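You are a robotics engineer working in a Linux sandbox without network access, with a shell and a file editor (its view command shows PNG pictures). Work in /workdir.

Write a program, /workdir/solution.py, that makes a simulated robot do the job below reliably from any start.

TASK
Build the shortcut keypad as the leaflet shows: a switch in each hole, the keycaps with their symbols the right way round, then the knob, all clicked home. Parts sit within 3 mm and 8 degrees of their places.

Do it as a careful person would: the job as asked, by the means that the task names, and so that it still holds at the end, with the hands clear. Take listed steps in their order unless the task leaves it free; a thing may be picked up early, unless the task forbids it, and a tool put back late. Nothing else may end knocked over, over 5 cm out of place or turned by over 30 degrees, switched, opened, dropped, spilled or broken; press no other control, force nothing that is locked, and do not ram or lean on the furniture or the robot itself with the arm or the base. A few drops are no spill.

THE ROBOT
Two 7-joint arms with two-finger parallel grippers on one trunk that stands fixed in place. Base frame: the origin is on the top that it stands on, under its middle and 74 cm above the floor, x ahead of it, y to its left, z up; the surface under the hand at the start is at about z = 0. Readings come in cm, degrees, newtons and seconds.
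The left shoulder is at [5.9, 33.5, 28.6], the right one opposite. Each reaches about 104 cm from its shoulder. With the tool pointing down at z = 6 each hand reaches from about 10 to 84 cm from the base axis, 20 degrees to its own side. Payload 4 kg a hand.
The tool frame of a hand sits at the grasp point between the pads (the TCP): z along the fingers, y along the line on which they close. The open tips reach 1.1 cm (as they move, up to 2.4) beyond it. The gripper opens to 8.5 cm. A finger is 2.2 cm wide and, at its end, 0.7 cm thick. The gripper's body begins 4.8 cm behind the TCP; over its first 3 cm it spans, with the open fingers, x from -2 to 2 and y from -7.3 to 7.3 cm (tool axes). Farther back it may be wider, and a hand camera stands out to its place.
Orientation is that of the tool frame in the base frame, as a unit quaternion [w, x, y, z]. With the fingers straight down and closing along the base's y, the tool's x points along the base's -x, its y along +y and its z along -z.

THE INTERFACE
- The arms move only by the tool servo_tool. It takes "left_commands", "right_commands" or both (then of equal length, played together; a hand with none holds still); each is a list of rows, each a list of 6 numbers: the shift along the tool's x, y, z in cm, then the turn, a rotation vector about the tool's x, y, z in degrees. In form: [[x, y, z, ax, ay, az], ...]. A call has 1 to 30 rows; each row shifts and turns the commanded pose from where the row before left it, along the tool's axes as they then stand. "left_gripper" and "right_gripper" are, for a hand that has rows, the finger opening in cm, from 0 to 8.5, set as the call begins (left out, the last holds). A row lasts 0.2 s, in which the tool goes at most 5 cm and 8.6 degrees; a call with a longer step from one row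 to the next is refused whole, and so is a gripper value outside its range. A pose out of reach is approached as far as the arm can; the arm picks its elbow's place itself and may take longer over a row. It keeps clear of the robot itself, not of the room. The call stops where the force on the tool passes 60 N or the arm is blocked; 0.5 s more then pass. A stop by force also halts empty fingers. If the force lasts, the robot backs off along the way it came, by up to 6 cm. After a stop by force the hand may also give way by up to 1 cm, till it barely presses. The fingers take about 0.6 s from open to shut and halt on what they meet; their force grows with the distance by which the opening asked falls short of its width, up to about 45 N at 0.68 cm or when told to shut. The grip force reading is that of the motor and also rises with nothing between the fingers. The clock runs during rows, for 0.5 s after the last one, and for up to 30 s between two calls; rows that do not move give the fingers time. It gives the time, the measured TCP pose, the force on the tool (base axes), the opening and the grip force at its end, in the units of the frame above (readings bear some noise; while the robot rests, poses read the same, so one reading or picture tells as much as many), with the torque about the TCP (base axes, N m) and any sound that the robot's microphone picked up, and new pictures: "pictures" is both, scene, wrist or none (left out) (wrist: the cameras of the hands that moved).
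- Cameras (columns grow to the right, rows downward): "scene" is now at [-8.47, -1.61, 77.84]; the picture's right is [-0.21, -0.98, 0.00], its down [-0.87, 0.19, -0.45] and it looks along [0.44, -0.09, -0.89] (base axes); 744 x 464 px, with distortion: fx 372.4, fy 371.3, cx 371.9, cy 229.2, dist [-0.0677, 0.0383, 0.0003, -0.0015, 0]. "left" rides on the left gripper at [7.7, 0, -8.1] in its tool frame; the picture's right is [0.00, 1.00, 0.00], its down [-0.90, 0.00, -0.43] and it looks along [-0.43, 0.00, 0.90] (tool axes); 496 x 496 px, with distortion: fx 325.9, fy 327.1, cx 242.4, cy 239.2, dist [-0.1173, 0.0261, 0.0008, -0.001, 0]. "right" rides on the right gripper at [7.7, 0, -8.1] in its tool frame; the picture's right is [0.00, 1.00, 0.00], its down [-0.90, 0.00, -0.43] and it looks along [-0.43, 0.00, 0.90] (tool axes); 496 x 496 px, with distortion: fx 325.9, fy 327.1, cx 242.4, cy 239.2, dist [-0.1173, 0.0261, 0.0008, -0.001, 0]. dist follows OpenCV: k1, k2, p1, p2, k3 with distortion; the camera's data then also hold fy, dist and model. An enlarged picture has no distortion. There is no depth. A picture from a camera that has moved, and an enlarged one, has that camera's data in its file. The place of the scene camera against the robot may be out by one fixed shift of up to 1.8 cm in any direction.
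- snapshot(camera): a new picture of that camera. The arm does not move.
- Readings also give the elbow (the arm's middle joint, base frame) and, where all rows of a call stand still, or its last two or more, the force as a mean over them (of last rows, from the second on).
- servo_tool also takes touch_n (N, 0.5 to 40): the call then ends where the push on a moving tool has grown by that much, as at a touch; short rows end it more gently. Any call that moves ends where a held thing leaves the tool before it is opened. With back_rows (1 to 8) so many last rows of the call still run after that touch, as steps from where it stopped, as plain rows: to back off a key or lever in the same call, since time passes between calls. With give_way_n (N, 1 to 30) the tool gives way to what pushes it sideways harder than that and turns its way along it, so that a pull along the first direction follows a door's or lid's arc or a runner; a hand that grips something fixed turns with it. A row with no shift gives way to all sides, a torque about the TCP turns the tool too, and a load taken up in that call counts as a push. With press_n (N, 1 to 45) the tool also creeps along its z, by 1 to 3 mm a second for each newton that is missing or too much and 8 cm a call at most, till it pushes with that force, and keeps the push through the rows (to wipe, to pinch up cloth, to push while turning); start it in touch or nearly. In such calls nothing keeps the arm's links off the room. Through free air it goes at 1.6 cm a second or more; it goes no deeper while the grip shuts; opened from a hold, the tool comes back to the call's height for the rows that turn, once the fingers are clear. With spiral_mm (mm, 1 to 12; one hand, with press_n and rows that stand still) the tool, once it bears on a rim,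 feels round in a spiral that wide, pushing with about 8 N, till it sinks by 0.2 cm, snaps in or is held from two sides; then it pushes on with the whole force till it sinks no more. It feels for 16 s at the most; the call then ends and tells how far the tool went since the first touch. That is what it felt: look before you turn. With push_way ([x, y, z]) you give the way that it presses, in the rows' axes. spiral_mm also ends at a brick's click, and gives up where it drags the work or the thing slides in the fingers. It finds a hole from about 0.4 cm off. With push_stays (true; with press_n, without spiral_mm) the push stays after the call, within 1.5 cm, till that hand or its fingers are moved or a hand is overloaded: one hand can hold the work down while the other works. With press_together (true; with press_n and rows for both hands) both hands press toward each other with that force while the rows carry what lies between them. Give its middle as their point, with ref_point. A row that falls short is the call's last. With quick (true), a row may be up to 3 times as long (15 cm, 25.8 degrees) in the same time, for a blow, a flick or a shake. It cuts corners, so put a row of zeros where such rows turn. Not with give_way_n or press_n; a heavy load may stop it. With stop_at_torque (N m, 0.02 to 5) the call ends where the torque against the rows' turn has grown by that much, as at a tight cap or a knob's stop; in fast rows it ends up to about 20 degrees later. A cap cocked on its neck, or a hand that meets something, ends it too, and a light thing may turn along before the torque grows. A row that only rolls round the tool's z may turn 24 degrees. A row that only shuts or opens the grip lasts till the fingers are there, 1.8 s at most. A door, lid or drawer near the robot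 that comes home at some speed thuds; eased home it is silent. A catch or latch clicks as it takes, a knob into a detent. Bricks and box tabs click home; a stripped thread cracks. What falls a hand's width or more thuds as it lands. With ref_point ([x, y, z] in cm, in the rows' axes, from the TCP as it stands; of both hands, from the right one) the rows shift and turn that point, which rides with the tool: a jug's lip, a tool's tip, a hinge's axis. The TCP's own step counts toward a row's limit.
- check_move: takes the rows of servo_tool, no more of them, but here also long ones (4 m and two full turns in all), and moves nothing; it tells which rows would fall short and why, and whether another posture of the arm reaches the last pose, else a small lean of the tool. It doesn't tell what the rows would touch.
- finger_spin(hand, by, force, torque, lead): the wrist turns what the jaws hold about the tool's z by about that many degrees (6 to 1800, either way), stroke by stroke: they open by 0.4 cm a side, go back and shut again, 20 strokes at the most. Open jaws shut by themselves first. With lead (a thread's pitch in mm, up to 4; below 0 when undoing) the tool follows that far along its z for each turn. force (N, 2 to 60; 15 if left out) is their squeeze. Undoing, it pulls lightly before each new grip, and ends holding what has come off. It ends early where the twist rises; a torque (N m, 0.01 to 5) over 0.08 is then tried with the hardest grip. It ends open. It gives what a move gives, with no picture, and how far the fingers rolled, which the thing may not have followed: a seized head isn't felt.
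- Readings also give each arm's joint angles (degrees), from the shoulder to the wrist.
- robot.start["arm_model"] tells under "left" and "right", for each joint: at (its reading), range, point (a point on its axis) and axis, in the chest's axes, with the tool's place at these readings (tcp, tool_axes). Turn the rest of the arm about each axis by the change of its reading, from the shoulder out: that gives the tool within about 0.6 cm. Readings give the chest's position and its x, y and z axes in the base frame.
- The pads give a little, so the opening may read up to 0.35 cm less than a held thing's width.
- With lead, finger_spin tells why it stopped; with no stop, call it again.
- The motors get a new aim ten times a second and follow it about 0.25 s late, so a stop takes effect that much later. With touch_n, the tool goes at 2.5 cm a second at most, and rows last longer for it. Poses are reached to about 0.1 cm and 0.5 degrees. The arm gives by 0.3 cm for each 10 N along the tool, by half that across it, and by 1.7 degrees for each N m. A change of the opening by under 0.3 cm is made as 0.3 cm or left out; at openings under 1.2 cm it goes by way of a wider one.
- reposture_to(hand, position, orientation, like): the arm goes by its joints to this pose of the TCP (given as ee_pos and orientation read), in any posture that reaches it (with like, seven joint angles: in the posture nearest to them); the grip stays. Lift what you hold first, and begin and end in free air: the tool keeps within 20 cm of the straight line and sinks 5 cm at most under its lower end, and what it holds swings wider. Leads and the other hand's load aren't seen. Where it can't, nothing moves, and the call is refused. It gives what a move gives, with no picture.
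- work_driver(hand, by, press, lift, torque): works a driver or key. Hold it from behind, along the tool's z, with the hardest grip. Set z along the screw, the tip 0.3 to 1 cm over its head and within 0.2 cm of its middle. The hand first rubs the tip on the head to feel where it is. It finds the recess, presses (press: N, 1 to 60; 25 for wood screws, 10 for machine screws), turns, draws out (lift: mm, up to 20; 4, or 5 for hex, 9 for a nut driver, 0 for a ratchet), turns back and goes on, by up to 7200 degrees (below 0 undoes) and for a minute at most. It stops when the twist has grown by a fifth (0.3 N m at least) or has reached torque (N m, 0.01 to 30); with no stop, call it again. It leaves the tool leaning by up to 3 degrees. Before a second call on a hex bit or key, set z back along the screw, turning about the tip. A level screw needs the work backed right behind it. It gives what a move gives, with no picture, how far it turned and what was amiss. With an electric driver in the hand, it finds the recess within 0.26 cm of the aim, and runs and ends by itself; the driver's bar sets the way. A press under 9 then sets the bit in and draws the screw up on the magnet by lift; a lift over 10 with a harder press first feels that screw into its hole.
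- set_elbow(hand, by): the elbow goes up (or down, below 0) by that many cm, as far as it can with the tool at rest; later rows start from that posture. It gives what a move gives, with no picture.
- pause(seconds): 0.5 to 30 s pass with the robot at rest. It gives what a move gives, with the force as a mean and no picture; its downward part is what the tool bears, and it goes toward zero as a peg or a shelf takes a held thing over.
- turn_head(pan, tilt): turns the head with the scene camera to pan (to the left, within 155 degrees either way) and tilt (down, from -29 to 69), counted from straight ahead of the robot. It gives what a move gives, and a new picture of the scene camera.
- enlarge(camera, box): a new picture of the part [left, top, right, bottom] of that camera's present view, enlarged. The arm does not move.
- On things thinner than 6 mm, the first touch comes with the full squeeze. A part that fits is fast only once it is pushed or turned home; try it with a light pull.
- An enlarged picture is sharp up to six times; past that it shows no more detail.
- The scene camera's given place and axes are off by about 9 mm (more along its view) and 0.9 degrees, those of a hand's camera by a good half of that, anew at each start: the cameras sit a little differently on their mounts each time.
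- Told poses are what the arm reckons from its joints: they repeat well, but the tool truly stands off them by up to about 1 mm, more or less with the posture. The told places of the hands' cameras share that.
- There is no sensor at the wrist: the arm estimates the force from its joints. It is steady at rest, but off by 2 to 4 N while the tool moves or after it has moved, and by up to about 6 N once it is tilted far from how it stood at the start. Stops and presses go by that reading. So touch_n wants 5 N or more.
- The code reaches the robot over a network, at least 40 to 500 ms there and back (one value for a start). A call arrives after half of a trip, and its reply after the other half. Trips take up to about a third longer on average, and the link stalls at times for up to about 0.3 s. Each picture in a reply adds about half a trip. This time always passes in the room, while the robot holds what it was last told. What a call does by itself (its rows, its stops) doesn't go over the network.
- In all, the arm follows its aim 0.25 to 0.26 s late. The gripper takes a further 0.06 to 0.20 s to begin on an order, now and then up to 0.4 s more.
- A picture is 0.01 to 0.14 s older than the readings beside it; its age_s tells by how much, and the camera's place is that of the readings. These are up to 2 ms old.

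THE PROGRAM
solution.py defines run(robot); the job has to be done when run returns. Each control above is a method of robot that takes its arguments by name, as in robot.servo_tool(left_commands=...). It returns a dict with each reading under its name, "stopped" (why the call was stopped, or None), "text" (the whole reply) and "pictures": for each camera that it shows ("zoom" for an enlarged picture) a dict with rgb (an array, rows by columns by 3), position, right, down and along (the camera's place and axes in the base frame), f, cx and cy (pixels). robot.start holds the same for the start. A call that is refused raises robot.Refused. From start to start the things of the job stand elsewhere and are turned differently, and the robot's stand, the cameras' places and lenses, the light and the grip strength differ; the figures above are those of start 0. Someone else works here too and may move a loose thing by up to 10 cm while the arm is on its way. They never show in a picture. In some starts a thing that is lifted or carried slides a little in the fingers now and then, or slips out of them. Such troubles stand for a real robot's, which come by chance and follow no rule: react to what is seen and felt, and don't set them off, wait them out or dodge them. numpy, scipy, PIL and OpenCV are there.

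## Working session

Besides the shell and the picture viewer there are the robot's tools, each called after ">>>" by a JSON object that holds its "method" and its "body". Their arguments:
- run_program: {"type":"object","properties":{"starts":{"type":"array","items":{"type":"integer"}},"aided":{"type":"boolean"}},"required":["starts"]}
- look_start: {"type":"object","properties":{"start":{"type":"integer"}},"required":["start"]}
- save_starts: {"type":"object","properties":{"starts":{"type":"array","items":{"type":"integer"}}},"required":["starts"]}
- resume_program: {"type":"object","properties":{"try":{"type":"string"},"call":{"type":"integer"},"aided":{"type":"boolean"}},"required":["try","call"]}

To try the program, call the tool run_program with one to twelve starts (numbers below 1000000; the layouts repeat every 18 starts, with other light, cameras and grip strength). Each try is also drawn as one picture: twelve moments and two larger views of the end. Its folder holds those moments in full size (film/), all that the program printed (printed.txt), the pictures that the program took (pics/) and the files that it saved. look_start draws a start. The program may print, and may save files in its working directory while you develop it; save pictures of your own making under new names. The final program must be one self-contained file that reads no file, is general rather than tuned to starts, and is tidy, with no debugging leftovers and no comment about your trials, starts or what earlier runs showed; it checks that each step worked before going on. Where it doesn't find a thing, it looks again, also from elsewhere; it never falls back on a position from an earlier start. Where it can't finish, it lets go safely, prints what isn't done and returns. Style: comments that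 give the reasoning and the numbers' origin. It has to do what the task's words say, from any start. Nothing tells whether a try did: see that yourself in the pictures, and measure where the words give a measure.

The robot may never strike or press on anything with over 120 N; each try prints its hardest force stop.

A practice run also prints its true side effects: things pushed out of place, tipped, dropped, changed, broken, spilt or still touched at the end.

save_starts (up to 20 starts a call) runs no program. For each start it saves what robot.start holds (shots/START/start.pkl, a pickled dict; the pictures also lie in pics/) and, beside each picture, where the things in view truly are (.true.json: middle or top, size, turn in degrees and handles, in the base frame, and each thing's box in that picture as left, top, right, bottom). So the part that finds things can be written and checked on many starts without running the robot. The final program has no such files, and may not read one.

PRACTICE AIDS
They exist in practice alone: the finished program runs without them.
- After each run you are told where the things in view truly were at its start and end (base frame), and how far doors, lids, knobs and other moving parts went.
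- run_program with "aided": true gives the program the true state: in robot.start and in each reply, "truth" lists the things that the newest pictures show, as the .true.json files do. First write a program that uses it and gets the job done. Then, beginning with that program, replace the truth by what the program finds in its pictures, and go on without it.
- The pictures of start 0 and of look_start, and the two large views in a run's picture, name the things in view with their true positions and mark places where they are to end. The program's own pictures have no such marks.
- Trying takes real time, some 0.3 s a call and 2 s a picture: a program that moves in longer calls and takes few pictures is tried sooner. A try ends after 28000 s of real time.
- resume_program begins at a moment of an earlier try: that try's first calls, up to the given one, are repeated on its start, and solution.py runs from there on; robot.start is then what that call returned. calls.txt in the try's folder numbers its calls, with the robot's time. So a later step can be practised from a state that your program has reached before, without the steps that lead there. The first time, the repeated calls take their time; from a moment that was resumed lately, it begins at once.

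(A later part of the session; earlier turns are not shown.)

```bash
cd /workdir && cat src/60_build.py src/90_run.py
```

```text
# --------------------------------------------------------------------------------- building

# A part that has entered rests on its catch, 0.15 cm short of home; one that bears on a rim
# is at least 0.35 cm short.
ENTERED = 0.26


@dataclass(eq=False)
class Plan:
    """One carry: home to the keypad, or to a free spot from where the part can be gripped better."""
    arm: Arm
    part: Part
    grip: np.ndarray        # the tool's pose as it grips
    release: np.ndarray     # and as it lets go
    cost: float
    home: bool = False
    pinch: float = 0.0      # the width of a part that is taken as it lies, not by its flat sides

    @property
    def opening(self):
        return round(self.pinch + 0.6, 1) if self.pinch else self.part.kind.width + 1.0

    @property
    def lookout(self):
        """From 6 cm behind the grip, the part is in the middle of the picture and clear of the tips."""
        swung = tilt_of(self.part.pose) > 10 and not self.pinch
        return (grip_pose(self.part, yaw_of(self.grip), 0) if swung else self.grip) @ frame((0, 0, -6))


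def grip_pose(part, yaw, tilt):
    """With a tilt, the tips' low corner goes down to the part's foot, 0.5 cm short of its middle."""
    height = part.kind.grip if tilt == 0 else 0.12 + 1.1 * abs(np.sin(np.radians(tilt)))
    tips = frame((*part.middle[:2], lowest(part.kind.shape, part.pose) + height), yaw)
    return tips @ tool_pose((-np.clip(tilt / 36, -0.55, 0.55), 0, 0), 0, tilt) @ frame((0, 0, -fingertip(0)))


def grips(part, tilts=(0,)):
    """Grips with the pads flat on two sides, each with the tool's tilt for setting the part down.

    A part that has tipped over is swung back by up to 90 degrees. At a tilt of -40 the camera
    is still 1.5 cm over the bench.
    """
    lean = tilt_of(part.pose)
    yaws = yaw_of(part.pose) + np.arange(0, 360, 90 if part.kind.symmetry <= 4 else 30)
    if lean < 10:
        return [(grip_pose(part, yaw, tilt), tilt) for yaw in yaws for tilt in tilts]
    if lean < 165:
        yaws = [np.degrees(np.arctan2(part.pose[1, 2], part.pose[0, 2]))]
    other = min(lean, 90) - 40
    return [(grip_pose(part, yaw + turn, tilt), last)
            for yaw in yaws for turn, tilt, last in ((0, other, -40), (180, -40, other))]


def set_down_pose(kind, held, spot, yaw, tilt):
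    """The tool's pose, at that yaw and tilt, with which the held part rests on the spot."""
    tool = tool_pose((0, 0, 0), yaw, tilt)
    middle = apply(tool @ held, (0, 0, kind.height / 2))
    return shifted(tool, (*(spot - middle[:2]), -lowest(kind.shape, tool @ held)))


class Builder(Workplace):
    """Takes the parts to the keypad one by one."""

    def __init__(self, robot):
        super().__init__(robot)
        self.astray = False     # whether a part has left the bench and may be on the keypad

    # Planning

    def awkwardness(self, arm, pose, part):
        """A cost for having the open hand at that pose; infinite if it would touch something."""
        gap = part.kind.width + 1.0
        cost = arm.strain(pose) + arm.strain(raised(pose, 6)) / 2
        if cost == np.inf:
            return cost
        headroom = self.headroom(arm, [pose, raised(pose, 6)], gap)
        points = apply(pose, hand_points(gap))
        points = points[points[:, 2] < 4.5]
        near = [other for other in self.loose if other is not part and apart(other.pose, pose) < 14]
        room = room_between(points, [(KEYPAD_BLOCK, self.keypad)]
                            + [(other.kind.shape, other.pose) for other in near if other.kind])
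        # An unknown thing may be no more than a mark on the mat.
        doubt = room_between(points, [(UNKNOWN_THING, other.pose) for other in near if not other.kind])
        if headroom < 0 or room < -0.1:
            return np.inf
        return cost + 40 * max(3 - headroom, 0) + 400 * max(0.5 - room, 0) + 150 * (doubt < 0)

    def plans_home(self, arm, part, place):
        """Between the keys there is room only for fingers that close across the rows."""
        kind = part.kind
        for grip, _ in grips(part) if tilt_of(part.pose) < 10 else []:
            cost = self.awkwardness(arm, grip, part)
            for turn in (0, 180) if cost < np.inf else ():
                tips = (*place, kind.seat + kind.grip + fingertip(0))
                release = self.keypad @ tool_pose(tips, turn)
                askew = wrap(yaw_of(part.pose) - yaw_of(grip) + turn, 360 / kind.symmetry)
                if abs(askew) < 1 and self.headroom(arm, [release], kind.width + 1.0) > 0:
                    swing = abs(arm.station(release)[3] - arm.station(grip)[3])
                    yield Plan(arm, part, grip, release, cost + arm.strain(release) + swing / 2, home=True)

    def plans_aside(self, arm, part, place):
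        """For a part that lies too far, too near, hemmed in or tipped over."""
        return self.relays(arm, part, place, [
            (grip, tilt, self.awkwardness(arm, grip, part) + 4 * abs(tilt), 0.0)
            for grip, tilt in grips(part, (0, 12, -12, 24, -24, 33, -33, 40, -40, 48))])

    def plans_to_pinch(self, arm, part, place, tilts=(0,)):
        """For a part that lies on or against something: the tips go as deep as there is room."""
        outline = apply(part.pose, edge_points(part.kind.shape, 0.3, ends=True)[0])
        around = [(BENCH, np.eye(4)), (keypad_shape(self.fitted), self.keypad)] + [
            (other.kind.shape, other.pose) for other in self.loose
            if other.kind and 1 < apart(other.pose, part.pose) < 8]
        heights = np.arange(max(part.middle[2] - 0.6, 0.15), outline[:, 2].max() - 0.4, 0.15)
        pinches = []
        for yaw, tilt in itertools.product(range(0, 360, 15), tilts):
            across = apply(inverse(frame(part.middle, yaw)), outline)[:, 1]
            width = across.max() - across.min()
            points = np.vstack([hand_points(round(width + change, 1)) for change in (0.6, -0.3)])
            points = points[points[:, 2] > -1.5]
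            for height, aside in itertools.product(heights, (0, -0.6, 0.6)):
                tips = tool_pose((aside, (across.max() + across.min()) / 2, height), 0, tilt)
                grip = frame((*part.middle[:2], 0), yaw) @ tips @ frame((0, 0, -fingertip(0)))
                if arm.strain(grip) == np.inf or self.headroom(arm, [grip], 3.0) < 0:
                    break
                if room_between(apply(grip, points), around) > 0.06:
                    # The narrowest way is the one with the pads flat on the part.
                    poor = 600 * width + 400 * max(height - part.middle[2] + 0.3, 0) + 100 * abs(aside)
                    pinches.append((grip, tilt, poor + arm.strain(grip), width))
                    break
        return self.relays(arm, part, place, pinches)

    def plans_to_reach(self, arm, part, place):
        """For a tipped part that lies too far or too near for upright fingers."""
        return self.plans_to_pinch(arm, part, place, (20, -20, 35, -35))

    def relays(self, arm, part, place, ways):
        """Plans that put the part down elsewhere, for ways to take it: (grip, tilt, cost, pinch)."""
        spots = self.free_spots(part) or [part.middle[:2]]
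        onward = {}
        for grip, tilt, cost, pinch in ways:
            if cost == np.inf:
                continue
            held = inverse(grip) @ part.pose
            for (index, spot), turn in itertools.product(enumerate(spots), range(0, 360, 90)):
                release = set_down_pose(part.kind, held, spot, yaw_of(self.keypad) + turn, tilt)
                after = Part(part.kind, release @ held, part.score)
                period = 360 // (part.kind.symmetry if tilt_of(after.pose) < 45 else 1)
                key = index, round((yaw_of(after.pose) - yaw_of(self.keypad)) % period / 15)
                if key not in onward:
                    onward[key] = self.cost_from(after, part, place)
                swing = abs(arm.station(release)[3] - arm.station(grip)[3])
                if onward[key] < np.inf:
                    total = cost + onward[key] + self.awkwardness(arm, release, part) + swing / 2
                    yield Plan(arm, part, grip, release, total, pinch=pinch)

    def cost_from(self, after, part, place):
        """What the next grip would cost once the part had been let go like that."""
        if tilt_of(after.pose) > 45:
            return min(self.awkwardness(arm, grip, part) for arm in self.arms for grip, _ in grips(after))
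        upright = Part(part.kind, frame((*after.middle[:2], 0), yaw_of(after.pose)), part.score)
        known, self.loose = self.loose, [other for other in self.loose if other is not part]
        costs = [plan.cost for arm in self.arms for plan in self.plans_home(arm, upright, place)]
        self.loose = known
        return min(costs, default=np.inf)

    def free_spots(self, part=None):
        """Up to ten places near the keypad, and apart from each other, with room for the hand."""
        taken = [other.middle[:2] for other in self.loose if other is not part]
        spots = []
        for spot in sorted(self.spots, key=lambda spot: np.linalg.norm(spot - self.keypad[:2, 3])):
            if (all(np.linalg.norm(spot - other) > 4.5 for other in taken + spots)
                    and room_between([(*spot, 0.5)], [(KEYPAD_BLOCK, self.keypad)]) > 4.5
                    and room_between([(*spot, 0.5)], [(STAND, self.stand)]) > 8):
                spots.append(spot)
        return spots[:10]

    def choose(self, arms, parts, place, planners=None):
        """The cheapest plan that the robot can follow from where it stands, or None."""
        def cost(plan):
            way = plan.arm.station(plan.lookout) - plan.arm.here()
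            return (plan.cost + np.linalg.norm(way[:3]) + abs(way[3]) / 4
                    + 100 * (plan.arm is not self.working) + 1000 * max(SURE - plan.part.score, 0))

        def roughly(arm, pose):
            return arm, *np.round(arm.station(pose) / (2, 2, 9, 10, 10, 10))

        for planner in planners or (self.plans_home, self.plans_aside, self.plans_to_pinch,
                                    self.plans_to_reach):
            plans = [plan for arm in arms for part in parts for plan in planner(arm, part, place)]
            barred = set()      # many plans share a pose that the robot cannot get to
            for plan in sorted((plan for plan in plans if plan.cost < np.inf), key=cost):
                arm, gap = plan.arm, plan.opening
                if len(barred) > 25 or barred & {roughly(arm, plan.grip), roughly(arm, plan.release)}:
                    continue
                lifted, over = (arm.station(raised(pose, CARRY)) for pose in (plan.grip, plan.release))
                down = [lifted, arm.station(plan.grip)]
                carry = next(self.routes(arm, lifted, over, gap), None)
                if carry and self.way_to(arm, plan.lookout, gap,
                                         [*down, lifted, *carry, arm.station(plan.release)]):
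                    note("plan", arm.name, plan.part.kind.name, plan.part.pose, "grip", plan.grip, "to", plan.release, "home" if plan.home else "pinch %.2f" % plan.pinch if plan.pinch else "aside", round(plan.cost), "barred", len(barred))  #dbg
                    return plan
                gets_there = self.way_to(arm, plan.lookout, gap, down)
                barred.add(roughly(arm, plan.release if gets_there else plan.grip))
            note("  no plan by", planner.__name__, len(plans), len(barred))  #dbg
        return None

    # Carrying

    def approach(self, kind, place):
        """Chooses a part, looks at it from close by, and plans again by what is seen there."""
        if all(part.kind is not kind for part in self.loose) and not self.search(kind):
            self.astray, self.clutter = True, []
            raise Trouble(f"the {kind.name} is not to be found")
        parts = [part for part in self.loose if part.kind is kind]
        plan = self.choose(self.arms, parts, place)
        if plan is None:
            self.clutter += parts
            self.loose = [part for part in self.loose if part.kind is not kind]
            raise Trouble(f"there is no way to grip the {kind.name} and take it home")
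        arm, expected = plan.arm, plan.part
        self.go(arm, plan.lookout, plan.opening)
        self.loose.remove(expected)
        for tipped in (None, kind) if tilt_of(expected.pose) < 10 else (kind,):
            found = self.take_stock(arm.view(), expected.middle, 11, tipped, expected=True)
            parts = [part for part in found if part.kind is kind and apart(part.pose, expected.pose) < 2.5]
            if parts and parts[0].score > SURE:
                break
        note("  seen", [(p.kind.name[:3], p.middle[:2].round(1).tolist(), round(p.score, 2)) for p in found if p.kind], [p.dbg for p in parts])  #dbg
        if not parts:
            self.clutter.append(expected)
        plan = self.choose([arm], parts, place)
        if plan is None:
            raise Trouble(f"the {kind.name} does not lie as expected")
        return plan

    def go(self, arm, pose, gap=None):
        if not self.travel(arm, pose, gap):
            raise Trouble(f"the {arm.name} arm finds no way")

    def pick(self, plan):
        arm, part = plan.arm, plan.part
        self.go(arm, raised(plan.grip, CARRY), plan.opening)
        arm.settle(plan.grip, 0.15)
        self.astray |= bool(plan.pinch)
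        held = inverse(self.pinch(plan) if plan.pinch else self.grip(plan)) @ part.pose
        note("  gripped", arm.pose, arm.gap, arm.reading("grip_force"), arm.reading("force"))  #dbg
        if not arm.holding:
            raise Trouble(f"the fingers did not get the {part.kind.name}")
        arm.load, self.astray = (part.kind, held), True
        self.loose = [other for other in self.loose if other is not part]
        arm.move_near(raised(arm.pose, CARRY))

    @staticmethod
    def grip(plan):
        """Feels the bench beside the part, to grip at the right height to 0.05 cm. Gives the
        tool's pose with its height counted from there."""
        arm, kind = plan.arm, plan.part.kind
        clearance = lowest(finger_shape(plan.opening), plan.grip)
        expected = plan.grip[2, 3] - clearance
        arm.sink(7, briskly=arm.pose[2, 3] - expected - 0.6, slowly=1.2)
        bench = arm.pose[2, 3]
        note("  bench", round(float(bench - expected), 2))  #dbg
        if bench - expected > 0.3:
            raise Trouble("the fingers met something on the way down")
        arm.shift((0, 0, clearance))
        if abs(bench + clearance - arm.pose[2, 3]) > 0.06:
            arm.shift((0, 0, 0.55 * (bench + clearance - arm.pose[2, 3])))
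        arm.squeeze(kind.width)
        if arm.gap > kind.width + 0.25:
            raise Trouble(f"the {kind.name} is askew between the fingers")
        return raised(arm.pose, expected - bench)

    @staticmethod
    def pinch(plan):
        """The part may turn to a narrower side, so the fingers close by stages. Gives the tool's pose."""
        arm = plan.arm
        arm.sink(7, briskly=arm.pose[2, 3] - plan.grip[2, 3] - 2.0)
        arm.settle(plan.grip, 0.08)
        if arm.sink(6, slowly=arm.pose[2, 3] - plan.grip[2, 3]):
            arm.shift((0, 0, 0.1))
        for width in np.arange(plan.pinch, 1.0, -0.3):
            arm.squeeze(width)
            if arm.gap > arm.asked + 0.22:
                break
        return arm.pose

    def measure_held(self, arm):
        """Where the part truly is in the fingers; it may have slid since it was gripped."""
        kind, held = arm.load
        if not arm.holding:
            raise Trouble(f"the {kind.name} has slipped out")
        view = arm.view(enlarged=True)

        def fitted_from(pitch):
            # The pads keep the part in their middle, but it can swing and slide between them.
            swung = frame((0, 0, 2), pitch=pitch) @ frame((0, -held[1, 3], -2)) @ held
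            pose = slide_onto_edges(view, kind.shape, arm.pose @ swung, 0.6)
            # What is left of the camera's error, up to 0.16 cm, is common to part and fingers.
            aside = (inverse(arm.pose) @ pose)[1, 3]
            view.blockers = [(finger_shape(arm.gap), arm.pose @ frame((0, aside, 0)))]
            return fit_edges(view, kind.shape, pose, (0.3, 0.3, 0.3, 5, 10, 5), (8, 5, 2.5))

        pose, support = fitted_from(0)
        note("  held", (inverse(arm.pose) @ pose)[:3, 3].round(3), angles_of(frame(pitch=180) @ inverse(arm.pose) @ pose).round(1), "moved", (inverse(arm.pose) @ pose - held)[:3, 3].round(2), round(support, 2), arm.gap)  #dbg
        if support < 0.7:
            pose, support = max(map(fitted_from, range(-30, 31, 10)), key=lambda fit: fit[1])
            note("  held, wide", (inverse(arm.pose) @ pose)[:3, 3].round(3), angles_of(frame(pitch=180) @ inverse(arm.pose) @ pose).round(1), round(support, 2))  #dbg
        if support < 0.6:
            raise Trouble(f"the {kind.name} is not to be made out in the fingers")
        arm.load = kind, inverse(arm.pose) @ pose
        return arm.load[1]

    def set_down(self, arm, release):
        """Lowers the part till it or a fingertip touches the bench, and lets go."""
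        kind, held = arm.load
        self.go(arm, raised(release, CARRY))
        arm.sink(7, briskly=CARRY - 1.0, slowly=1.6)
        left_there = arm.holding
        middle = apply(arm.pose @ held, (0, 0, kind.height / 2))
        self.let_go(arm)
        self.astray = not left_there
        # It may topple as the fingers open, so it is looked at from straight above.
        self.travel(arm, tool_pose((*middle[:2], 9), yaw_of(arm.pose)))
        self.take_stock(arm.view(), middle, 6, kind, expected=True)

    def put_aside(self, arm):
        kind, held = arm.load
        arm.move_near(raised(arm.pose, max(CARRY + 2.6 - arm.pose[2, 3], 0)))
        spots = sorted(self.free_spots(), key=lambda spot: np.linalg.norm(spot - arm.pose[:2, 3]))
        for spot, turn in itertools.product(spots, (0, 90, -90, 180)):
            release = set_down_pose(kind, held, spot, yaw_of(arm.pose) + turn, angles_of(arm.pose)[1] - 180)
            if (self.awkwardness(arm, release, Part(kind, None, 0)) < np.inf
                    and self.way_to(arm, raised(release, CARRY), 3.0, [arm.station(release)])):
                return self.set_down(arm, release)
        raise Stuck(f"there is no place to put the {kind.name} down")

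    def let_go(self, arm, rise=6.0):
        """Opens by only 0.3 cm a side, as a key may be next to the fingers, and goes up."""
        arm.set_gap(min(max(arm.gap, 1.4) + 0.65, 8.5))
        arm.load = None
        arm.move_near(raised(arm.pose, rise))

    # Joining

    def line_up(self, arm, place):
        """Measures part and keypad from one posture; gives the tool's pose with the part home."""
        for _ in range(3):
            kind, held = arm.load[0], self.measure_held(arm)
            if self.refit_keypad(arm) is None:
                raise Trouble("the keypad is not where it was")
            on_keypad = inverse(self.keypad) @ arm.pose @ held
            # The fingers close across the rows, and the part is squared up with the keypad.
            yaw = yaw_of(on_keypad) - wrap(yaw_of(inverse(self.keypad) @ arm.pose), 180)
            yaw -= wrap(yaw, 360 / kind.symmetry)
            home = self.keypad @ frame((*place, kind.seat), yaw) @ inverse(held)
            tips = (inverse(held) @ frame((0, 0, fingertip(0))))[:3, 3]
            if (not kind.grip_range[0] < tips[2] < kind.grip_range[1] or tilt_of(home) < 173
                    or np.abs(tips[:2]).max() > 0.6
                    or abs(wrap(yaw_of(inverse(self.keypad) @ home), 180)) > 10):
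                raise Trouble(f"the {kind.name} sits badly in the fingers")
            if apart(home, arm.pose) < 1.5 and abs(turn_between(home, arm.pose)[2]) < 15:
                return home
            self.go(arm, raised(home, CARRY - PLATE_HEIGHT - kind.seat))
        raise Trouble("the keypad does not stay in its place")

    def insert(self, arm, place):
        """Lowers the part into its hole or onto its post as far as the catch, and lets go."""
        kind = arm.load[0]
        lead_in = kind.meets - kind.seat
        arm.clicked = False
        for _ in range(3):
            home = self.line_up(arm, place)

            def proud():
                return arm.pose[2, 3] - home[2, 3]

            arm.move_near(raised(home, proud()))
            if arm.sink(10, briskly=proud() - lead_in - 0.25):
                raise Trouble(f"something is in the way of the {kind.name}")
            arm.settle(home, 0.04)
            note("  hover", (arm.pose - home)[:3, 3].round(2), turn_between(home, arm.pose).round(1))  #dbg
            arm.sink(7, slowly=lead_in + 0.8)
            note("  touch", (arm.pose - home)[:3, 3].round(2), turn_between(home, arm.pose).round(1), arm.reading("force"))  #dbg
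            if proud() > ENTERED and not arm.clicked:
                arm.feel_round()
                note("  felt", (arm.pose - home)[:3, 3].round(2), arm.clicked, arm.gap)  #dbg
            if proud() < ENTERED or arm.clicked:
                return self.let_go(arm, 3.2)
            arm.move_near(raised(arm.pose, 1.2))
        raise Trouble(f"the {kind.name} does not go in")

    def press(self, arm, kind, place):
        """Pushes the part past its catch with the shut fingertips; the grip alone would slip."""
        top = self.keypad @ frame((*place, kind.seat + kind.height + fingertip(0)))
        top = tool_pose(top[:3, 3], yaw_of(arm.pose))
        arm.move_near(raised(top, arm.pose[2, 3] - top[2, 3]), gap=0.0)
        arm.set_gap(0.0)
        if arm.sink(10, briskly=arm.pose[2, 3] - top[2, 3] - 0.6):
            raise Trouble(f"the {kind.name} stands too high")
        arm.clicked = False
        for force in (22, 32, 40):      # push fits of this size take 13 to 30 N
            if not arm.clicked:
                arm.sink(force, slowly=2.4)
                note("  pressed", force, arm.clicked, (arm.pose - top)[:3, 3].round(2), arm.reading("force"), arm.gap)  #dbg
        proud = arm.pose[2, 3] - top[2, 3]
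        arm.move_near(raised(arm.pose, 3))
        return arm.clicked or proud < ENTERED

    def sits(self, part, place):
        """Whether the part is upright at that place of the keypad, the right way round."""
        pose = inverse(self.keypad) @ part.pose
        return (np.linalg.norm(pose[:2, 3] - place) < 0.25 and pose[2, 3] < part.kind.seat + 0.45
                and tilt_of(pose) < 8 and abs(wrap(yaw_of(pose), 360 / part.kind.symmetry)) < 8)

    def shows_in_place(self, view, kind, place):
        view = copy.copy(view)
        view.blockers = view.blockers + [(keypad_shape(self.fitted), self.keypad)]
        part = refine(view, Part(kind, self.keypad @ frame((*place, kind.seat + 0.1)), 1.0), UPRIGHT)
        note("  home?", kind.name, ((inverse(self.keypad) @ part.pose)[:3, 3] - (*place, kind.seat)).round(2), round(yaw_of(inverse(self.keypad) @ part.pose), 1), part.dbg)  #dbg
        return part.score > 0.7 and self.sits(part, place)

    def finish(self, kind, place):
        """Looks for the part on the keypad. At its place it is pressed home, which does the
        step; from anywhere else it is taken off."""
        pressed = False
        for arm, view in self.keypad_views():
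            in_place = not pressed and self.shows_in_place(view, kind, place)
            stray = None if in_place else find_stray(view, kind, self.keypad, self.fitted)
            if in_place or (stray and not pressed and self.sits(stray, place)):
                if self.press(arm, kind, place):
                    return True
                pressed = True
            elif stray:
                note("STRAY", stray.pose, round(stray.score, 2))  #dbg
                self.loose = [other for other in self.loose if np.linalg.norm(other.middle - stray.middle) > 1.5]
                plan = self.choose(self.arms, [stray], place, [self.plans_to_pinch])
                if plan is not None:
                    self.pick(plan)
                    self.set_down(plan.arm, plan.release)
                    return False
        self.astray = False
        return False

    def fit(self, kind, place):
        """One go at a step; gives whether it is done."""
        if not self.astray:
            plan = self.approach(kind, place)
            self.pick(plan)
            if plan.home:
                self.go(plan.arm, raised(plan.release, CARRY - PLATE_HEIGHT - kind.seat))
                self.insert(plan.arm, place)
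            else:
                self.set_down(plan.arm, plan.release)
        return self.astray and self.finish(kind, place)

    def recover(self, kind):
        """Empties the working hand, and looks at what lies under it."""
        arm = self.working
        if arm is None:
            return
        if arm.load is not None and arm.holding:
            return self.put_aside(arm)
        self.let_go(arm)
        self.take_stock(arm.view(), arm.pose[:3, 3], 12, kind)

    def do_step(self, kind, place):
        last = None
        for _ in range(12):
            try:
                if last is not None:
                    self.recover(kind)
                    last = None
                if self.fit(kind, place):
                    self.fitted.append((kind, place))
                    self.astray = False
                    return
            except Trouble as trouble:
                note("TROUBLE", repr(trouble))  #dbg
                last = trouble
        raise Stuck(f"the {kind.name} could not be fitted")

    def build(self):
        self.prepare()
        for kind, place in STEPS:
            note("=== step", len(self.fitted), kind.name)  #dbg
            self.do_step(kind, place)

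    def withdraw(self):
        """Leaves the hands empty and clear, whatever state the job is in."""
        arm = self.working
        if arm is None:
            return
        if arm.load and arm.holding:
            with contextlib.suppress(Trouble, Stuck):
                self.put_aside(arm)
        with contextlib.suppress(Trouble):
            if arm.load and arm.holding:
                arm.sink(7, briskly=arm.pose[2, 3])
            self.let_go(arm)
        with contextlib.suppress(Trouble):
            self.park()




def run(robot):
    builder = Builder(robot)
    try:
        builder.build()
    except (Trouble, Stuck, robot.Refused) as trouble:
        left = [f"{kind.name} {number}" if kind is SWITCH else kind.name
                for number, (kind, _) in enumerate(STEPS, 1) if number > len(builder.fitted)]
        print(f"Stopped because {trouble}. Not fitted: {', '.join(left)}.")
    finally:
        builder.withdraw()
```

```bash
cd /workdir && show(){ awk -v s="=== step $2 " -v e="=== step $(($2+1)) " 'index($0,s){p=1} index($0,e){p=0} p' runs/020_start$1/log.txt | grep -v "~" | cut -c1-190; }; show 13 3; show 13 4; show 13 11
```

```text
  284  === step 3 switch
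  285  plan right switch (38.18 -7.45 -0.00 | 21.0 0.0 0.0) grip (38.18 -7.45 2.92 | -69.0 180.0 0.0) to (46.74 -13.55 4.03 | -95.8 -180.0 0.0) home 13 barred 0
  288    seen [('swi', [38.2, -7.5], 0.86), ('swi', [48.9, -1.6], 0.87)] [(0.7, 0.94, [0.96])]
  289  plan right switch (38.16 -7.47 0.00 | 20.1 0.0 -0.0) grip (38.16 -7.47 2.92 | -69.9 180.0 0.0) to (46.74 -13.55 4.03 | -95.8 -180.0 0.0) home 13 barred 0
  293    bench 0.0
  295    gripped (38.15 -7.47 2.97 | -70.0 -179.7 -0.2) 1.44 18.2 [-0.1, -0.8, -2.5]
  301    held [-0.051  0.016  2.987] [90.2 -0.3 -0.2] moved [-0.04 -0.01  0.02] 0.92 1.44
  303    keypad fit (48.17 -16.12 1.62 | 84.2 -0.0 -0.0) 0.98 0.87
  312    hover [-0.02 -0.04  0.77] [ 0.1  0.1 -0.1]
  314    touch [0.04 0.05 0.42] [ 0.1  0.1 -0.1] [0.2, 1.3, 0.2]
  344    felt [-0.78  0.07  0.05] False 1.44
  347     move missed by [-0.09  0.3  -0.39  0.    0.45 -0.68] [1.2, 0.2, -1.9]
  349    keypad fit (47.39 -16.09 1.58 | 83.8 -0.0 -0.0) 1.0 0.71
  349    home? switch [-0.02  0.01  0.1 ] 0.0 (1.0, 1.0, [0.95])
  358     heard snap
  358    pressed 22 True [ 0.07 -0.02  0.02] [-0.2, 0.0, 1.2] 0.0
  359  === step 4 switch
  360  plan right switch (21.34 8.51 0.00 | 74.4 -0.0 -0.0) grip (21.34 8.51 2.92 | -105.6 180.0 0.0) to (46.22 -11.14 4.00 | -96.2 -180.0 0.0) home 5 barred 0
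  364    seen [('swi', [22.7, 9.0], 0.87), ('swi', [27.9, 11.4], 0.89), ('swi', [31.2, 11.6], 0.85), ('swi', [30.5, 4.5], 0.87)] [(0.7, 0.95, [0.96])]
  365  plan right switch (22.65 9.03 -0.00 | 74.9 -0.0 0.0) grip (22.65 9.03 2.92 | -105.1 180.0 0.0) to (46.22 -11.14 4.00 | -96.2 -180.0 0.0) home 4 barred 0
  370    bench 0.02
  371    gripped (22.69 9.00 2.93 | -105.3 180.0 -0.2) 1.09 0.0 [0.7, 1.0, -0.1]
  371  TROUBLE Trouble('the fingers did not get the switch')
  377  plan right switch (31.22 11.61 0.00 | 10.7 0.0 0.0) grip (31.22 11.61 2.92 | -79.3 180.0 0.0) to (46.22 -11.14 4.00 | -96.2 -180.0 0.0) home 14 barred 0
  381    seen [('swi', [27.9, 11.4], 0.89), ('swi', [31.2, 11.6], 0.88)] [(0.74, 0.94, [0.95])]
  381  plan right switch (31.24 11.59 0.00 | 10.8 -0.0 -0.0) grip (31.24 11.59 2.92 | -79.2 180.0 0.0) to (46.22 -11.14 4.00 | -96.2 -180.0 0.0) home 13 barred 0
  386    bench 0.0
  388    gripped (31.22 11.62 2.92 | -78.9 -180.0 0.0) 1.44 18.0 [-0.3, -1.5, -1.7]
  394    held [-0.072  0.006  2.978] [90.   0.3 -0.1] moved [-0.04 -0.01  0.07] 0.9 1.44
  397    keypad fit (47.39 -16.11 1.60 | 83.9 -0.0 -0.0) 0.98 0.93
  403    hover [0.01 0.03 0.73] [ 0.2 -0.1 -0.1]
  406    touch [ 0.03 -0.02  0.08] [ 0.2 -0.1 -0.1] [-1.8, -1.2, 2.4]
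  410    keypad fit (47.39 -16.11 1.60 | 83.9 -0.0 -0.0) 0.98 0.9
  410    home? switch [-0.01 -0.    0.1 ] -0.0 (1.0, 0.97, [0.96])
  419     heard snap
  419    pressed 22 True [0.11 0.01 0.  ] [-0.2, -0.4, 1.6] 0.0
  708  === step 11 yellow keycap
  708  plan right yellow keycap (55.25 -4.61 0.00 | 92.4 0.0 -0.0) grip (55.25 -4.61 2.42 | 92.4 180.0 0.0) to (45.71 -15.83 4.67 | 83.9 -180.0 0.0) home 4 barred 0
  711    seen [('yel', [54.9, -3.4], 0.93), ('pur', [65.0, -1.7], 0.93), ('blu', [60.8, -4.0], 0.91), ('kno', [53.9, 2.3], 0.95)] [(0.81, 1.0, [0.97, 0.9])]
  712  plan right yellow keycap (54.94 -3.42 0.00 | 97.5 -0.0 0.0) grip (54.94 -3.42 2.42 | 97.5 180.0 0.0) to (45.71 -15.83 4.67 | 83.9 -180.0 0.0) home 7 barred 0
  716    bench 0.02
  718    gripped (54.96 -3.36 2.42 | 98.0 180.0 0.2) 1.79 21.4 [-0.2, -0.1, 0.3]
  725    held [0.055 0.02  2.352] [-0.4 -0.7  0.1] moved [-0.   -0.   -0.05] 0.97 1.79
  728    keypad fit (47.41 -16.02 1.58 | 83.9 -0.0 0.0) 1.0 0.97
  732    hover [0.01 0.02 0.61] [-0.2 -0.2  0.2]
  736    touch [0.01 0.01 0.28] [-0.2 -0.2  0.2] [-0.9, 0.4, 1.4]
  778    felt [-0.15  0.21 -0.12] False 1.79
  780     move missed by [-0.17  0.07 -0.44  0.   -0.09 -0.08] [0.2, 1.0, -1.4]
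  783    keypad fit (47.26 -15.95 1.60 | 83.6 0.0 0.0) 1.0 0.87
  783    home? yellow keycap [ 0.02 -0.03  0.1 ] -0.0 (1.0, 0.91, [0.95, 0.88])
  792     heard snap
  792    pressed 22 True [0.   0.03 0.01] [-0.7, 0.6, 2.5] 0.0
```

```bash
cd /workdir && show(){ awk -v s="=== step $2 " -v e="=== step $(($2+1)) " 'index($0,s){p=1} index($0,e){p=0} p' runs/020_start$1/log.txt | grep -v "~" | grep -v " seen" | cut -c1-170; }; show 15 4; show 16 4; show 29 5; show 29 14
```

```text
  334  === step 4 switch
  334  plan right switch (17.80 1.69 0.00 | 80.0 0.0 -0.0) grip (17.80 1.69 2.92 | -100.0 180.0 0.0) to (49.47 0.17 4.03 | -103.6 -180.0 0.0) home 2 barred 0
  339  plan right switch (19.17 1.61 0.00 | -8.3 -0.0 -0.0) grip (19.17 1.61 2.92 | -98.3 180.0 0.0) to (49.47 0.17 4.03 | -103.6 -180.0 0.0) home 3 barred 0
  344    bench 0.02
  346    gripped (19.11 1.68 2.94 | -98.4 179.7 -0.1) 1.08 0.1 [-2.6, -1.4, -0.7]
  346  TROUBLE Trouble('the fingers did not get the switch')
  351  plan right switch (23.57 -3.56 -0.00 | 73.2 0.0 -0.0) grip (23.57 -3.56 2.92 | -106.8 180.0 0.0) to (49.47 0.17 4.03 | -103.6 -180.0 0.0) home 2 barred 0
  356  plan right switch (23.60 -3.54 0.00 | 73.1 0.0 -0.0) grip (23.60 -3.54 2.92 | -106.9 180.0 0.0) to (49.47 0.17 4.03 | -103.6 -180.0 0.0) home 2 barred 0
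  360    bench 0.02
  362    gripped (23.61 -3.58 2.92 | -107.2 -179.8 -0.1) 1.44 16.4 [-0.5, -1.7, -1.0]
  369    held [-0.028  0.043  2.899] [179.9   0.7  -0. ] moved [-0.06  0.06  0.01] 0.82 1.44
  372    keypad fit (50.02 -4.89 1.60 | 76.4 -0.0 -0.0) 0.97 0.82
  376    hover [0.03 0.02 0.73] [-0.3  0.1 -0. ]
  379    touch [ 0.04 -0.01  0.41] [-0.3  0.1 -0. ] [-2.0, -0.2, -1.1]
  383     heard snap
  383     STOP stopped in row 3 (right hand): it sank and bears again, or is held from two sides; the commanded pose is now the measured one (49.47 0.17 4.04 | -103.6 -17
  383    felt [ 0.01 -0.    0.04] True 1.44
  387    keypad fit (50.04 -4.88 1.61 | 76.3 -0.0 -0.0) 0.99 0.84
  387    home? switch [ 0.03 -0.01  0.1 ] -0.1 (1.0, 0.81, [0.92])
  396    pressed 22 False [-0.08 -0.02 -0.02] [-2.6, 0.1, 1.3] 0.0
  403    pressed 32 False [-0.    0.1   0.01] [-2.5, 0.3, 0.4] 0.0
  411    pressed 40 False [-0.03  0.03 -0.02] [-2.3, 0.6, 2.0] 0.0
  296  === step 4 switch
  296  plan right switch (27.51 -11.74 0.00 | 21.6 -0.0 -0.0) grip (27.51 -11.74 2.92 | -158.4 180.0 0.0) to (44.38 -5.71 4.02 | -122.4 180.0 -0.0) home 18 barred 0
  300  plan right switch (28.02 -12.09 0.00 | 21.8 0.0 0.0) grip (28.02 -12.09 2.92 | -158.2 180.0 0.0) to (44.38 -5.71 4.02 | -122.4 180.0 -0.0) home 18 barred 0
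  304    bench 0.02
  306    gripped (27.99 -12.09 2.93 | -158.2 -179.8 0.0) 1.44 19.9 [0.7, -1.7, -1.6]
  311    held [-0.052 -0.002  2.975] [179.8   0.4  -0.1] moved [-0.07 -0.01  0.06] 0.89 1.44
  313    keypad fit (43.24 -10.67 1.60 | 57.6 0.0 0.0) 0.97 0.87
  317    hover [-0.02  0.01  0.7 ] [-0.  -0.3  0.1]
  319    touch [0.05 0.06 0.37] [-0.  -0.3  0.1] [-0.4, 0.8, -2.5]
  348    felt [-0.19  0.32  0.05] False 1.44
  353    keypad fit (43.09 -10.34 1.62 | 58.5 0.0 0.0) 0.98 0.88
  353    home? switch [-0.03  0.01  0.1 ] -0.1 (1.0, 0.97, [0.96])
  361     heard snap
  361    pressed 22 True [ 0.04 -0.02 -0.03] [-0.6, 0.1, 0.4] 0.0
  422  === step 5 switch
  422  plan left switch (42.11 23.16 -0.00 | 78.1 0.0 -0.0) grip (42.11 23.16 2.92 | -101.9 180.0 0.0) to (21.23 9.79 4.05 | 175.4 -180.0 -0.0) home 112 barred 0
  427  plan left switch (42.10 23.15 -0.00 | 78.1 -0.0 0.0) grip (42.10 23.15 2.92 | -101.9 180.0 0.0) to (21.23 9.79 4.05 | 175.4 -180.0 -0.0) home 112 barred 0
  431    bench 0.02
  433    gripped (42.11 23.18 2.92 | -102.1 -179.6 0.0) 1.44 18.0 [0.6, 0.5, 0.8]
  440    held [-0.1    0.01   2.924] [180.    0.5   0.4] moved [-0.05  0.01  0.02] 0.94 1.44
  442    keypad fit (16.30 8.47 1.62 | 175.5 0.0 0.0) 1.0 0.92
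  446    hover [ 0.01 -0.03  0.74] [ 0.3  0.2 -0. ]
  449    touch [ 0.   -0.02  0.37] [ 0.3  0.2 -0. ] [1.1, 0.0, 2.2]
  460     heard snap
  460     STOP stopped in row 3 (left hand): it sank and bears again, or is held from two sides; the commanded pose is now the measured one (21.03 10.08 4.66 | 175.4 -179
  460    felt [-0.27  0.27  0.62] True 0.6
  464    keypad fit (16.14 8.56 1.61 | 176.2 0.0 0.0) 0.98 0.89
  464    home? switch [-0.04 -0.    0.1 ] -0.0 (1.0, 1.0, [0.94])
  470    pressed 22 False [ 0.02 -0.09 -0.  ] [0.8, 0.1, 3.1] 0.0
  475    pressed 32 False [ 0.02 -0.1  -0.01] [0.0, -0.3, 4.1] 0.0
  480    pressed 40 False [ 0.03 -0.1  -0.01] [0.6, -0.9, 5.0] 0.0
 1005  === step 14 white keycap
 1011  plan left white keycap (45.06 -23.82 0.01 | 119.9 0.0 -0.0) grip (45.06 -23.82 2.43 | 119.9 180.0 0.0) to (21.08 9.95 4.71 | 176.2 -180.0 -0.0) home 108 barred 1
 1018  plan left white keycap (45.07 -23.82 0.01 | 120.2 0.0 0.0) grip (45.07 -23.82 2.43 | 120.2 180.0 0.0) to (21.08 9.95 4.71 | 176.2 -180.0 -0.0) home 108 barred 0
 1021    bench 0.03
 1023    gripped (45.09 -23.88 2.45 | 119.9 179.9 0.2) 1.8 18.4 [-0.2, 0.2, 1.6]
 1031    held [0.089 0.019 2.292] [-0.4  1.1 -0.4] moved [ 0.15  0.04 -0.12] 0.91 1.8
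 1033    keypad fit (16.18 8.54 1.62 | 176.2 0.0 -0.0) 0.97 0.93
 1044    hover [0.02 0.07 0.62] [-0.2 -0.   0.3]
 1047    touch [ 0.09 -0.01  0.28] [-0.2  0.1  0.3] [3.2, 0.6, 2.9]
 1088    felt [-0.08 -0.35  0.04] False 1.8
 1090     move missed by [-0.28 -0.18 -0.26 -0.46 -0.34  0.13] [1.0, 0.6, 0.5]
 1093    keypad fit (15.92 8.26 1.60 | 176.0 0.0 -0.0) 0.98 0.87
 1093    home? white keycap [0.04 0.02 0.11] 1.1 (1.0, 0.94, [0.91, 0.42])
 1100     heard snap
 1100    pressed 22 True [ 0.01 -0.05 -0.01] [0.9, 1.2, 2.6] 0.0
```

>>> {"method": "run_program", "body": {"starts": [18,19,22,23,25,26]}}

```text
start 18: the program ran to its end; ended at 890 s after 726 calls; force stops 0; side effects: none; picture: runs/021_start18/film.png
truly, at the start (base frame, cm): shortcut keypad middle [23.8, 0.8, 1.5], turned 93.0 degrees; key mechanism middle [24.6, 13.2, 0.8], turned -131.0 degrees; key mechanism middle [41.3, 22.2, 0.8], turned -110.0 degrees; key mechanism middle [36.6, 8.7, 0.8], turned -99.0 degrees; key mechanism middle [30.4, 18.4, 0.8], turned 95.0 degrees; key mechanism middle [7.3, 14.6, 0.8], turned 55.0 degrees; key mechanism middle [24.7, 22.3, 0.8], turned 50.0 degrees; key mechanism middle [11.2, 14.9, 0.8], turned -124.0 degrees; key mechanism middle [39.6, 14.4, 0.8], turned -4.0 degrees; key mechanism middle [27.9, 35.8, 0.8], turned -140.0 degrees; red keycap middle [36.6, -21.3, 0.6], turned -140.0 degrees; green keycap middle [23.3, -24.2, 0.6], turned 91.0 degrees; yellow keycap middle [33.1, -10.2, 0.6], turned 1.0 degrees; black keycap middle [32.5, -0.5, 0.6], turned -78.0 degrees; blue keycap middle [37.0, 0.6, 0.6], turned -71.0 degrees; white keycap middle [48.2, -19.1, 0.6], turned 148.0 degrees
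truly, at the end (base frame, cm): shortcut keypad middle [23.9, 0.8, 1.5], turned 94.0 degrees; key mechanism middle [21.9, 5.5, 1.9], turned -86.0 degrees; key mechanism middle [22.0, 3.1, 1.9], turned -86.0 degrees; key mechanism middle [25.9, -3.9, 1.9], turned -86.0 degrees; key mechanism middle [22.5, -4.1, 1.9], turned 4.0 degrees; key mechanism middle [25.4, 3.3, 1.9], turned -176.0 degrees; red keycap middle [22.5, -4.1, 2.9], turned -176.0 degrees; green keycap middle [22.3, -1.7, 2.9], turned 94.0 degrees; yellow keycap middle [22.2, 0.7, 2.9], turned -86.0 degrees; black keycap middle [22.0, 3.1, 2.9], turned -86.0 degrees; blue keycap middle [21.9, 5.5, 2.9], turned 94.0 degrees; white keycap middle [25.9, -3.9, 2.9], turned 94.0 degrees; orange keycap middle [25.7, -1.5, 2.9], turned 4.0 degrees; purple keycap middle [25.6, 0.9, 2.9], turned -176.0 degrees; teal keycap middle [25.4, 3.3, 2.9], turned 94.0 degrees; volume knob middle [25.2, 6.2, 2.8], turned -111.0 degrees

start 19: the program ran to its end; ended at 61 s after 18 calls; force stops 0; side effects: none; picture: runs/021_start19/film.png
truly, at the start (base frame, cm): shortcut keypad middle [43.5, -5.2, 1.5], turned -3.0 degrees; key mechanism middle [43.6, 5.7, 0.8], turned 117.0 degrees; key mechanism middle [44.2, -23.0, 0.8], turned -117.0 degrees; key mechanism middle [38.3, -12.7, 0.8], turned -179.0 degrees; key mechanism middle [53.3, -12.6, 0.8], turned -47.0 degrees; key mechanism middle [17.1, -10.0, 0.8], turned 138.0 degrees; key mechanism middle [26.7, 0.4, 0.8], turned 43.0 degrees; key mechanism middle [15.5, 9.8, 0.8], turned -69.0 degrees; key mechanism middle [14.4, -15.2, 0.8], turned 44.0 degrees; key mechanism middle [38.3, 4.7, 0.8], turned 43.0 degrees; red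 keycap middle [67.0, -15.2, 0.6], turned -22.0 degrees; green keycap middle [76.7, -6.7, 0.6], turned 82.0 degrees; yellow keycap middle [67.7, 1.9, 0.6], turned -67.0 degrees; black keycap middle [53.8, -7.8, 0.6], turned 65.0 degrees; blue keycap middle [54.6, -2.9, 0.6], turned 77.0 degrees; white keycap middle [72.9, 12.8, 0.6], turned -94.0 degrees
truly, at the end (base frame, cm): shortcut keypad middle [43.5, -5.2, 1.5], turned -3.0 degrees; key mechanism middle [43.6, 5.7, 0.8], turned 117.0 degrees; key mechanism middle [44.2, -23.0, 0.8], turned -117.0 degrees; key mechanism middle [38.3, -12.7, 0.8], turned -179.0 degrees; key mechanism middle [53.3, -12.6, 0.8], turned -47.0 degrees; key mechanism middle [17.1, -10.0, 0.8], turned 138.0 degrees; key mechanism middle [26.7, 0.4, 0.8], turned 43.0 degrees; key mechanism middle [15.5, 9.8, 0.8], turned -69.0 degrees; key mechanism middle [14.4, -15.2, 0.8], turned 44.0 degrees; key mechanism middle [38.3, 4.7, 0.8], turned 43.0 degrees; red keycap middle [67.0, -15.2, 0.6], turned -22.0 degrees; green keycap middle [76.7, -6.7, 0.6], turned 82.0 degrees; yellow keycap middle [67.7, 1.9, 0.6], turned -67.0 degrees; black keycap middle [53.8, -7.8, 0.6], turned 65.0 degrees; blue keycap middle [54.6, -2.9, 0.6], turned 77.0 degrees; white keycap middle [72.9, 12.8, 0.6], turned -94.0 degrees
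Stopped because the keypad and its leaflet are not to be seen. Not fitted: switch 1, switch 2, switch 3, switch 4, switch 5, switch 6, switch 7, switch 8, switch 9, red keycap, green keycap, yellow keycap, black keycap, blue keycap, white keycap, orange keycap, purple keycap, teal keycap, knob.

start 22: the program ran to its end; ended at 980 s after 726 calls; force stops 0; side effects: none; picture: runs/021_start22/film.png
truly, at the start (base frame, cm): shortcut keypad middle [29.3, -8.8, 1.5], turned 25.0 degrees; key mechanism middle [13.9, -5.2, 0.8], turned 157.0 degrees; key mechanism middle [16.1, -9.5, 0.8], turned -69.0 degrees; key mechanism middle [39.2, 1.8, 0.8], turned -44.0 degrees; key mechanism middle [27.7, 3.2, 0.8], turned -152.0 degrees; key mechanism middle [15.1, -17.5, 0.8], turned 38.0 degrees; key mechanism middle [8.9, -4.1, 0.8], turned 117.0 degrees; key mechanism middle [6.3, -20.7, 0.8], turned 93.0 degrees; key mechanism middle [28.3, 8.1, 0.8], turned 33.0 degrees; key mechanism middle [34.6, -21.5, 0.8], turned -129.0 degrees; red keycap middle [61.5, -12.1, 0.6], turned 27.0 degrees; green keycap middle [54.3, -28.9, 0.6], turned 153.0 degrees; yellow keycap middle [40.9, -9.8, 0.6], turned 145.0 degrees; black keycap middle [46.5, -24.5, 0.6], turned -73.0 degrees; blue keycap middle [44.1, -3.6, 0.6], turned 13.0 degrees; white keycap middle [55.5, -2.2, 0.6], turned 134.0 degrees
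truly, at the end (base frame, cm): shortcut keypad middle [29.4, -8.8, 1.5], turned 25.0 degrees; key mechanism middle [30.1, -10.3, 1.9], turned -155.0 degrees; key mechanism middle [26.5, -8.2, 1.9], turned -65.0 degrees; key mechanism middle [33.0, -5.2, 1.9], turned -65.0 degrees; key mechanism middle [24.3, -9.2, 1.9], turned -155.0 degrees; key mechanism middle [30.8, -6.2, 1.9], turned 25.0 degrees; key mechanism middle [28.6, -7.2, 1.9], turned 115.0 degrees; key mechanism middle [27.9, -11.3, 1.9], turned 115.0 degrees; key mechanism middle [32.2, -9.3, 1.9], turned 25.0 degrees; key mechanism middle [25.7, -12.3, 1.9], turned -155.0 degrees; red keycap middle [24.3, -9.2, 2.9], turned 25.0 degrees; green keycap middle [26.5, -8.2, 2.9], turned 25.0 degrees; yellow keycap middle [28.6, -7.2, 2.9], turned -155.0 degrees; black keycap middle [30.8, -6.2, 2.9], turned -65.0 degrees; blue keycap middle [33.0, -5.2, 2.9], turned 25.0 degrees; white keycap middle [25.7, -12.3, 2.9], turned -155.0 degrees

start 23: the program ran to its end; ended at 932 s after 742 calls; force stops 0; side effects: none; picture: runs/021_start23/film.png
truly, at the start (base frame, cm): shortcut keypad middle [41.5, -1.3, 1.5], turned 15.0 degrees; key mechanism middle [27.5, -16.3, 0.8], turned -114.0 degrees; key mechanism middle [21.1, -1.7, 0.8], turned 11.0 degrees; key mechanism middle [39.3, 15.3, 0.8], turned -151.0 degrees; key mechanism middle [26.6, -1.3, 0.8], turned 130.0 degrees; key mechanism middle [43.0, -11.4, 0.8], turned 39.0 degrees; key mechanism middle [23.5, 9.5, 0.8], turned -100.0 degrees; key mechanism middle [39.6, 10.0, 0.8], turned -5.0 degrees; key mechanism middle [24.0, -12.0, 0.8], turned -24.0 degrees; key mechanism middle [48.4, -15.0, 0.8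], turned 69.0 degrees; red keycap middle [68.1, -7.6, 0.6], turned -77.0 degrees; green keycap middle [72.3, -3.1, 0.6], turned 30.0 degrees; yellow keycap middle [62.2, 5.4, 0.6], turned 179.0 degrees; black keycap middle [44.5, -18.0, 0.6], turned 111.0 degrees; blue keycap middle [56.7, -13.5, 0.6], turned 18.0 degrees; white keycap middle [78.2, -5.8, 0.6], turned 76.0 degrees
truly, at the end (base frame, cm): shortcut keypad middle [41.5, -1.3, 1.5], turned 15.0 degrees; key mechanism middle [42.0, -2.9, 1.9], turned -75.0 degrees; key mechanism middle [44.3, -2.3, 1.9], turned -75.0 degrees; key mechanism middle [43.4, 1.0, 1.9], turned 105.0 degrees; key mechanism middle [41.1, 0.4, 1.9], turned 15.0 degrees; key mechanism middle [45.8, 1.6, 1.9], turned -75.0 degrees; key mechanism middle [36.5, -0.8, 1.9], turned 15.0 degrees; key mechanism middle [39.6, -3.5, 1.9], turned 15.0 degrees; key mechanism middle [37.3, -4.1, 1.9], turned 105.0 degrees; red keycap middle [36.5, -0.8, 2.9], turned -75.0 degrees; green keycap middle [38.8, -0.2, 2.9], turned 15.0 degrees; yellow keycap middle [41.1, 0.4, 2.9], turned -165.0 degrees; black keycap middle [43.4, 1.0, 2.9], turned 104.0 degrees; blue keycap middle [45.8, 1.6, 2.9], turned 15.0 degrees; white keycap middle [37.3, -4.1, 2.9], turned 14.0 degrees; orange keycap middle [39.6, -3.5, 2.9], turned -165.0 degrees

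start 25: the program ran to its end; ended at 1197 s after 890 calls; force stops 0; side effects: none; picture: runs/021_start25/film.png
truly, at the start (base frame, cm): shortcut keypad middle [34.2, -17.3, 1.5], turned -97.0 degrees; key mechanism middle [47.5, 1.4, 0.8], turned 100.0 degrees; key mechanism middle [22.4, -9.2, 0.8], turned 119.0 degrees; key mechanism middle [36.2, -5.5, 0.8], turned 172.0 degrees; key mechanism middle [27.3, -29.7, 0.8], turned -90.0 degrees; key mechanism middle [15.5, -8.4, 0.8], turned -90.0 degrees; key mechanism middle [22.2, -1.6, 0.8], turned 3.0 degrees; key mechanism middle [7.8, 8.3, 0.8], turned -26.0 degrees; key mechanism middle [34.1, -2.1, 0.8], turned 169.0 degrees; key mechanism middle [26.8, 6.0, 0.8], turned -42.0 degrees; red keycap middle [70.9, -10.7, 0.6], turned 169.0 degrees; green keycap middle [59.1, -24.6, 0.6], turned 179.0 degrees; yellow keycap middle [59.4, -0.4, 0.6], turned 114.0 degrees; black keycap middle [41.4, -4.2, 0.6], turned -40.0 degrees; blue keycap middle [41.9, -8.1, 0.6], turned 3.0 degrees; white keycap middle [61.9, -8.0, 0.6], turned -48.0 degrees
truly, at the end (base frame, cm): shortcut keypad middle [34.2, -17.3, 1.5], turned -97.0 degrees; key mechanism middle [35.6, -19.9, 1.9], turned 83.0 degrees; key mechanism middle [35.3, -22.3, 1.9], turned 83.0 degrees; key mechanism middle [32.2, -19.5, 1.9], turned -97.0 degrees; key mechanism middle [32.5, -17.1, 1.9], turned -97.0 degrees; key mechanism middle [35.9, -17.5, 1.9], turned -7.0 degrees; key mechanism middle [32.8, -14.7, 1.9], turned -7.0 degrees; key mechanism middle [36.2, -15.1, 1.9], turned 173.0 degrees; key mechanism middle [33.1, -12.3, 1.9], turned -7.0 degrees; red keycap middle [36.5, -12.7, 2.9], turned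 173.0 degrees; green keycap middle [36.2, -15.1, 2.9], turned -97.0 degrees; yellow keycap middle [35.9, -17.5, 2.9], turned 83.0 degrees; black keycap middle [35.6, -19.9, 2.9], turned -97.0 degrees; blue keycap middle [35.3, -22.3, 2.9], turned -97.0 degrees; white keycap middle [33.1, -12.3, 2.9], turned -97.0 degrees; orange keycap middle [32.8, -14.7, 2.9], turned 83.0 degrees

start 26: the program ran to its end; ended at 2276 s after 2958 calls; force stops 0; side effects: none; picture: runs/021_start26/film.png
truly, at the start (base frame, cm): shortcut keypad middle [18.4, -5.8, 1.5], turned 73.0 degrees; key mechanism middle [13.9, 13.1, 0.8], turned 97.0 degrees; key mechanism middle [32.1, 7.1, 0.8], turned -85.0 degrees; key mechanism middle [23.5, 10.2, 0.8], turned -80.0 degrees; key mechanism middle [36.8, 21.5, 0.8], turned 104.0 degrees; key mechanism middle [21.9, 18.3, 0.8], turned 52.0 degrees; key mechanism middle [22.3, 23.0, 0.8], turned 108.0 degrees; key mechanism middle [40.7, 4.9, 0.8], turned 84.0 degrees; key mechanism middle [9.4, 6.6, 0.8], turned -95.0 degrees; key mechanism middle [32.6, 12.0, 0.8], turned -151.0 degrees; red keycap middle [28.3, -36.4, 0.6], turned -169.0 degrees; green keycap middle [11.9, -28.7, 0.6], turned -82.0 degrees; yellow keycap middle [37.0, -25.1, 0.6], turned -156.0 degrees; black keycap middle [31.4, -10.1, 0.6], turned -102.0 degrees; blue keycap middle [21.4, -22.4, 0.6], turned -133.0 degrees; white keycap middle [28.6, -42.3, 0.6], turned -73.0 degrees
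truly, at the end (base frame, cm): shortcut keypad middle [19.3, 0.1, 1.5], turned 67.0 degrees; key mechanism middle [20.0, -2.8, 1.9], turned 157.0 degrees; key mechanism middle [16.8, -1.5, 1.9], turned -113.0 degrees; key mechanism middle [15.9, -3.7, 1.9], turned -113.0 degrees; key mechanism middle [18.7, 3.0, 1.9], turned 67.0 degrees; key mechanism middle [20.9, -0.6, 1.9], turned 67.0 degrees; key mechanism middle [21.8, 1.7, 1.9], turned 67.0 degrees; key mechanism middle [19.6, 5.2, 1.9], turned 67.0 degrees; key mechanism middle [19.1, -5.0, 1.9], turned -113.0 degrees; key mechanism middle [17.8, 0.7, 1.9], turned 157.0 degrees; red keycap middle [15.9, -3.7, 2.9], turned 157.0 degrees; green keycap middle [16.8, -1.5, 2.9], turned 67.0 degrees; yellow keycap middle [17.8, 0.7, 2.9], turned -113.0 degrees; black keycap middle [18.7, 3.0, 2.9], turned -113.0 degrees; blue keycap middle [19.6, 5.2, 2.9], turned 67.0 degrees; white keycap middle [19.1, -5.0, 2.9], turned -113.0 degrees
```

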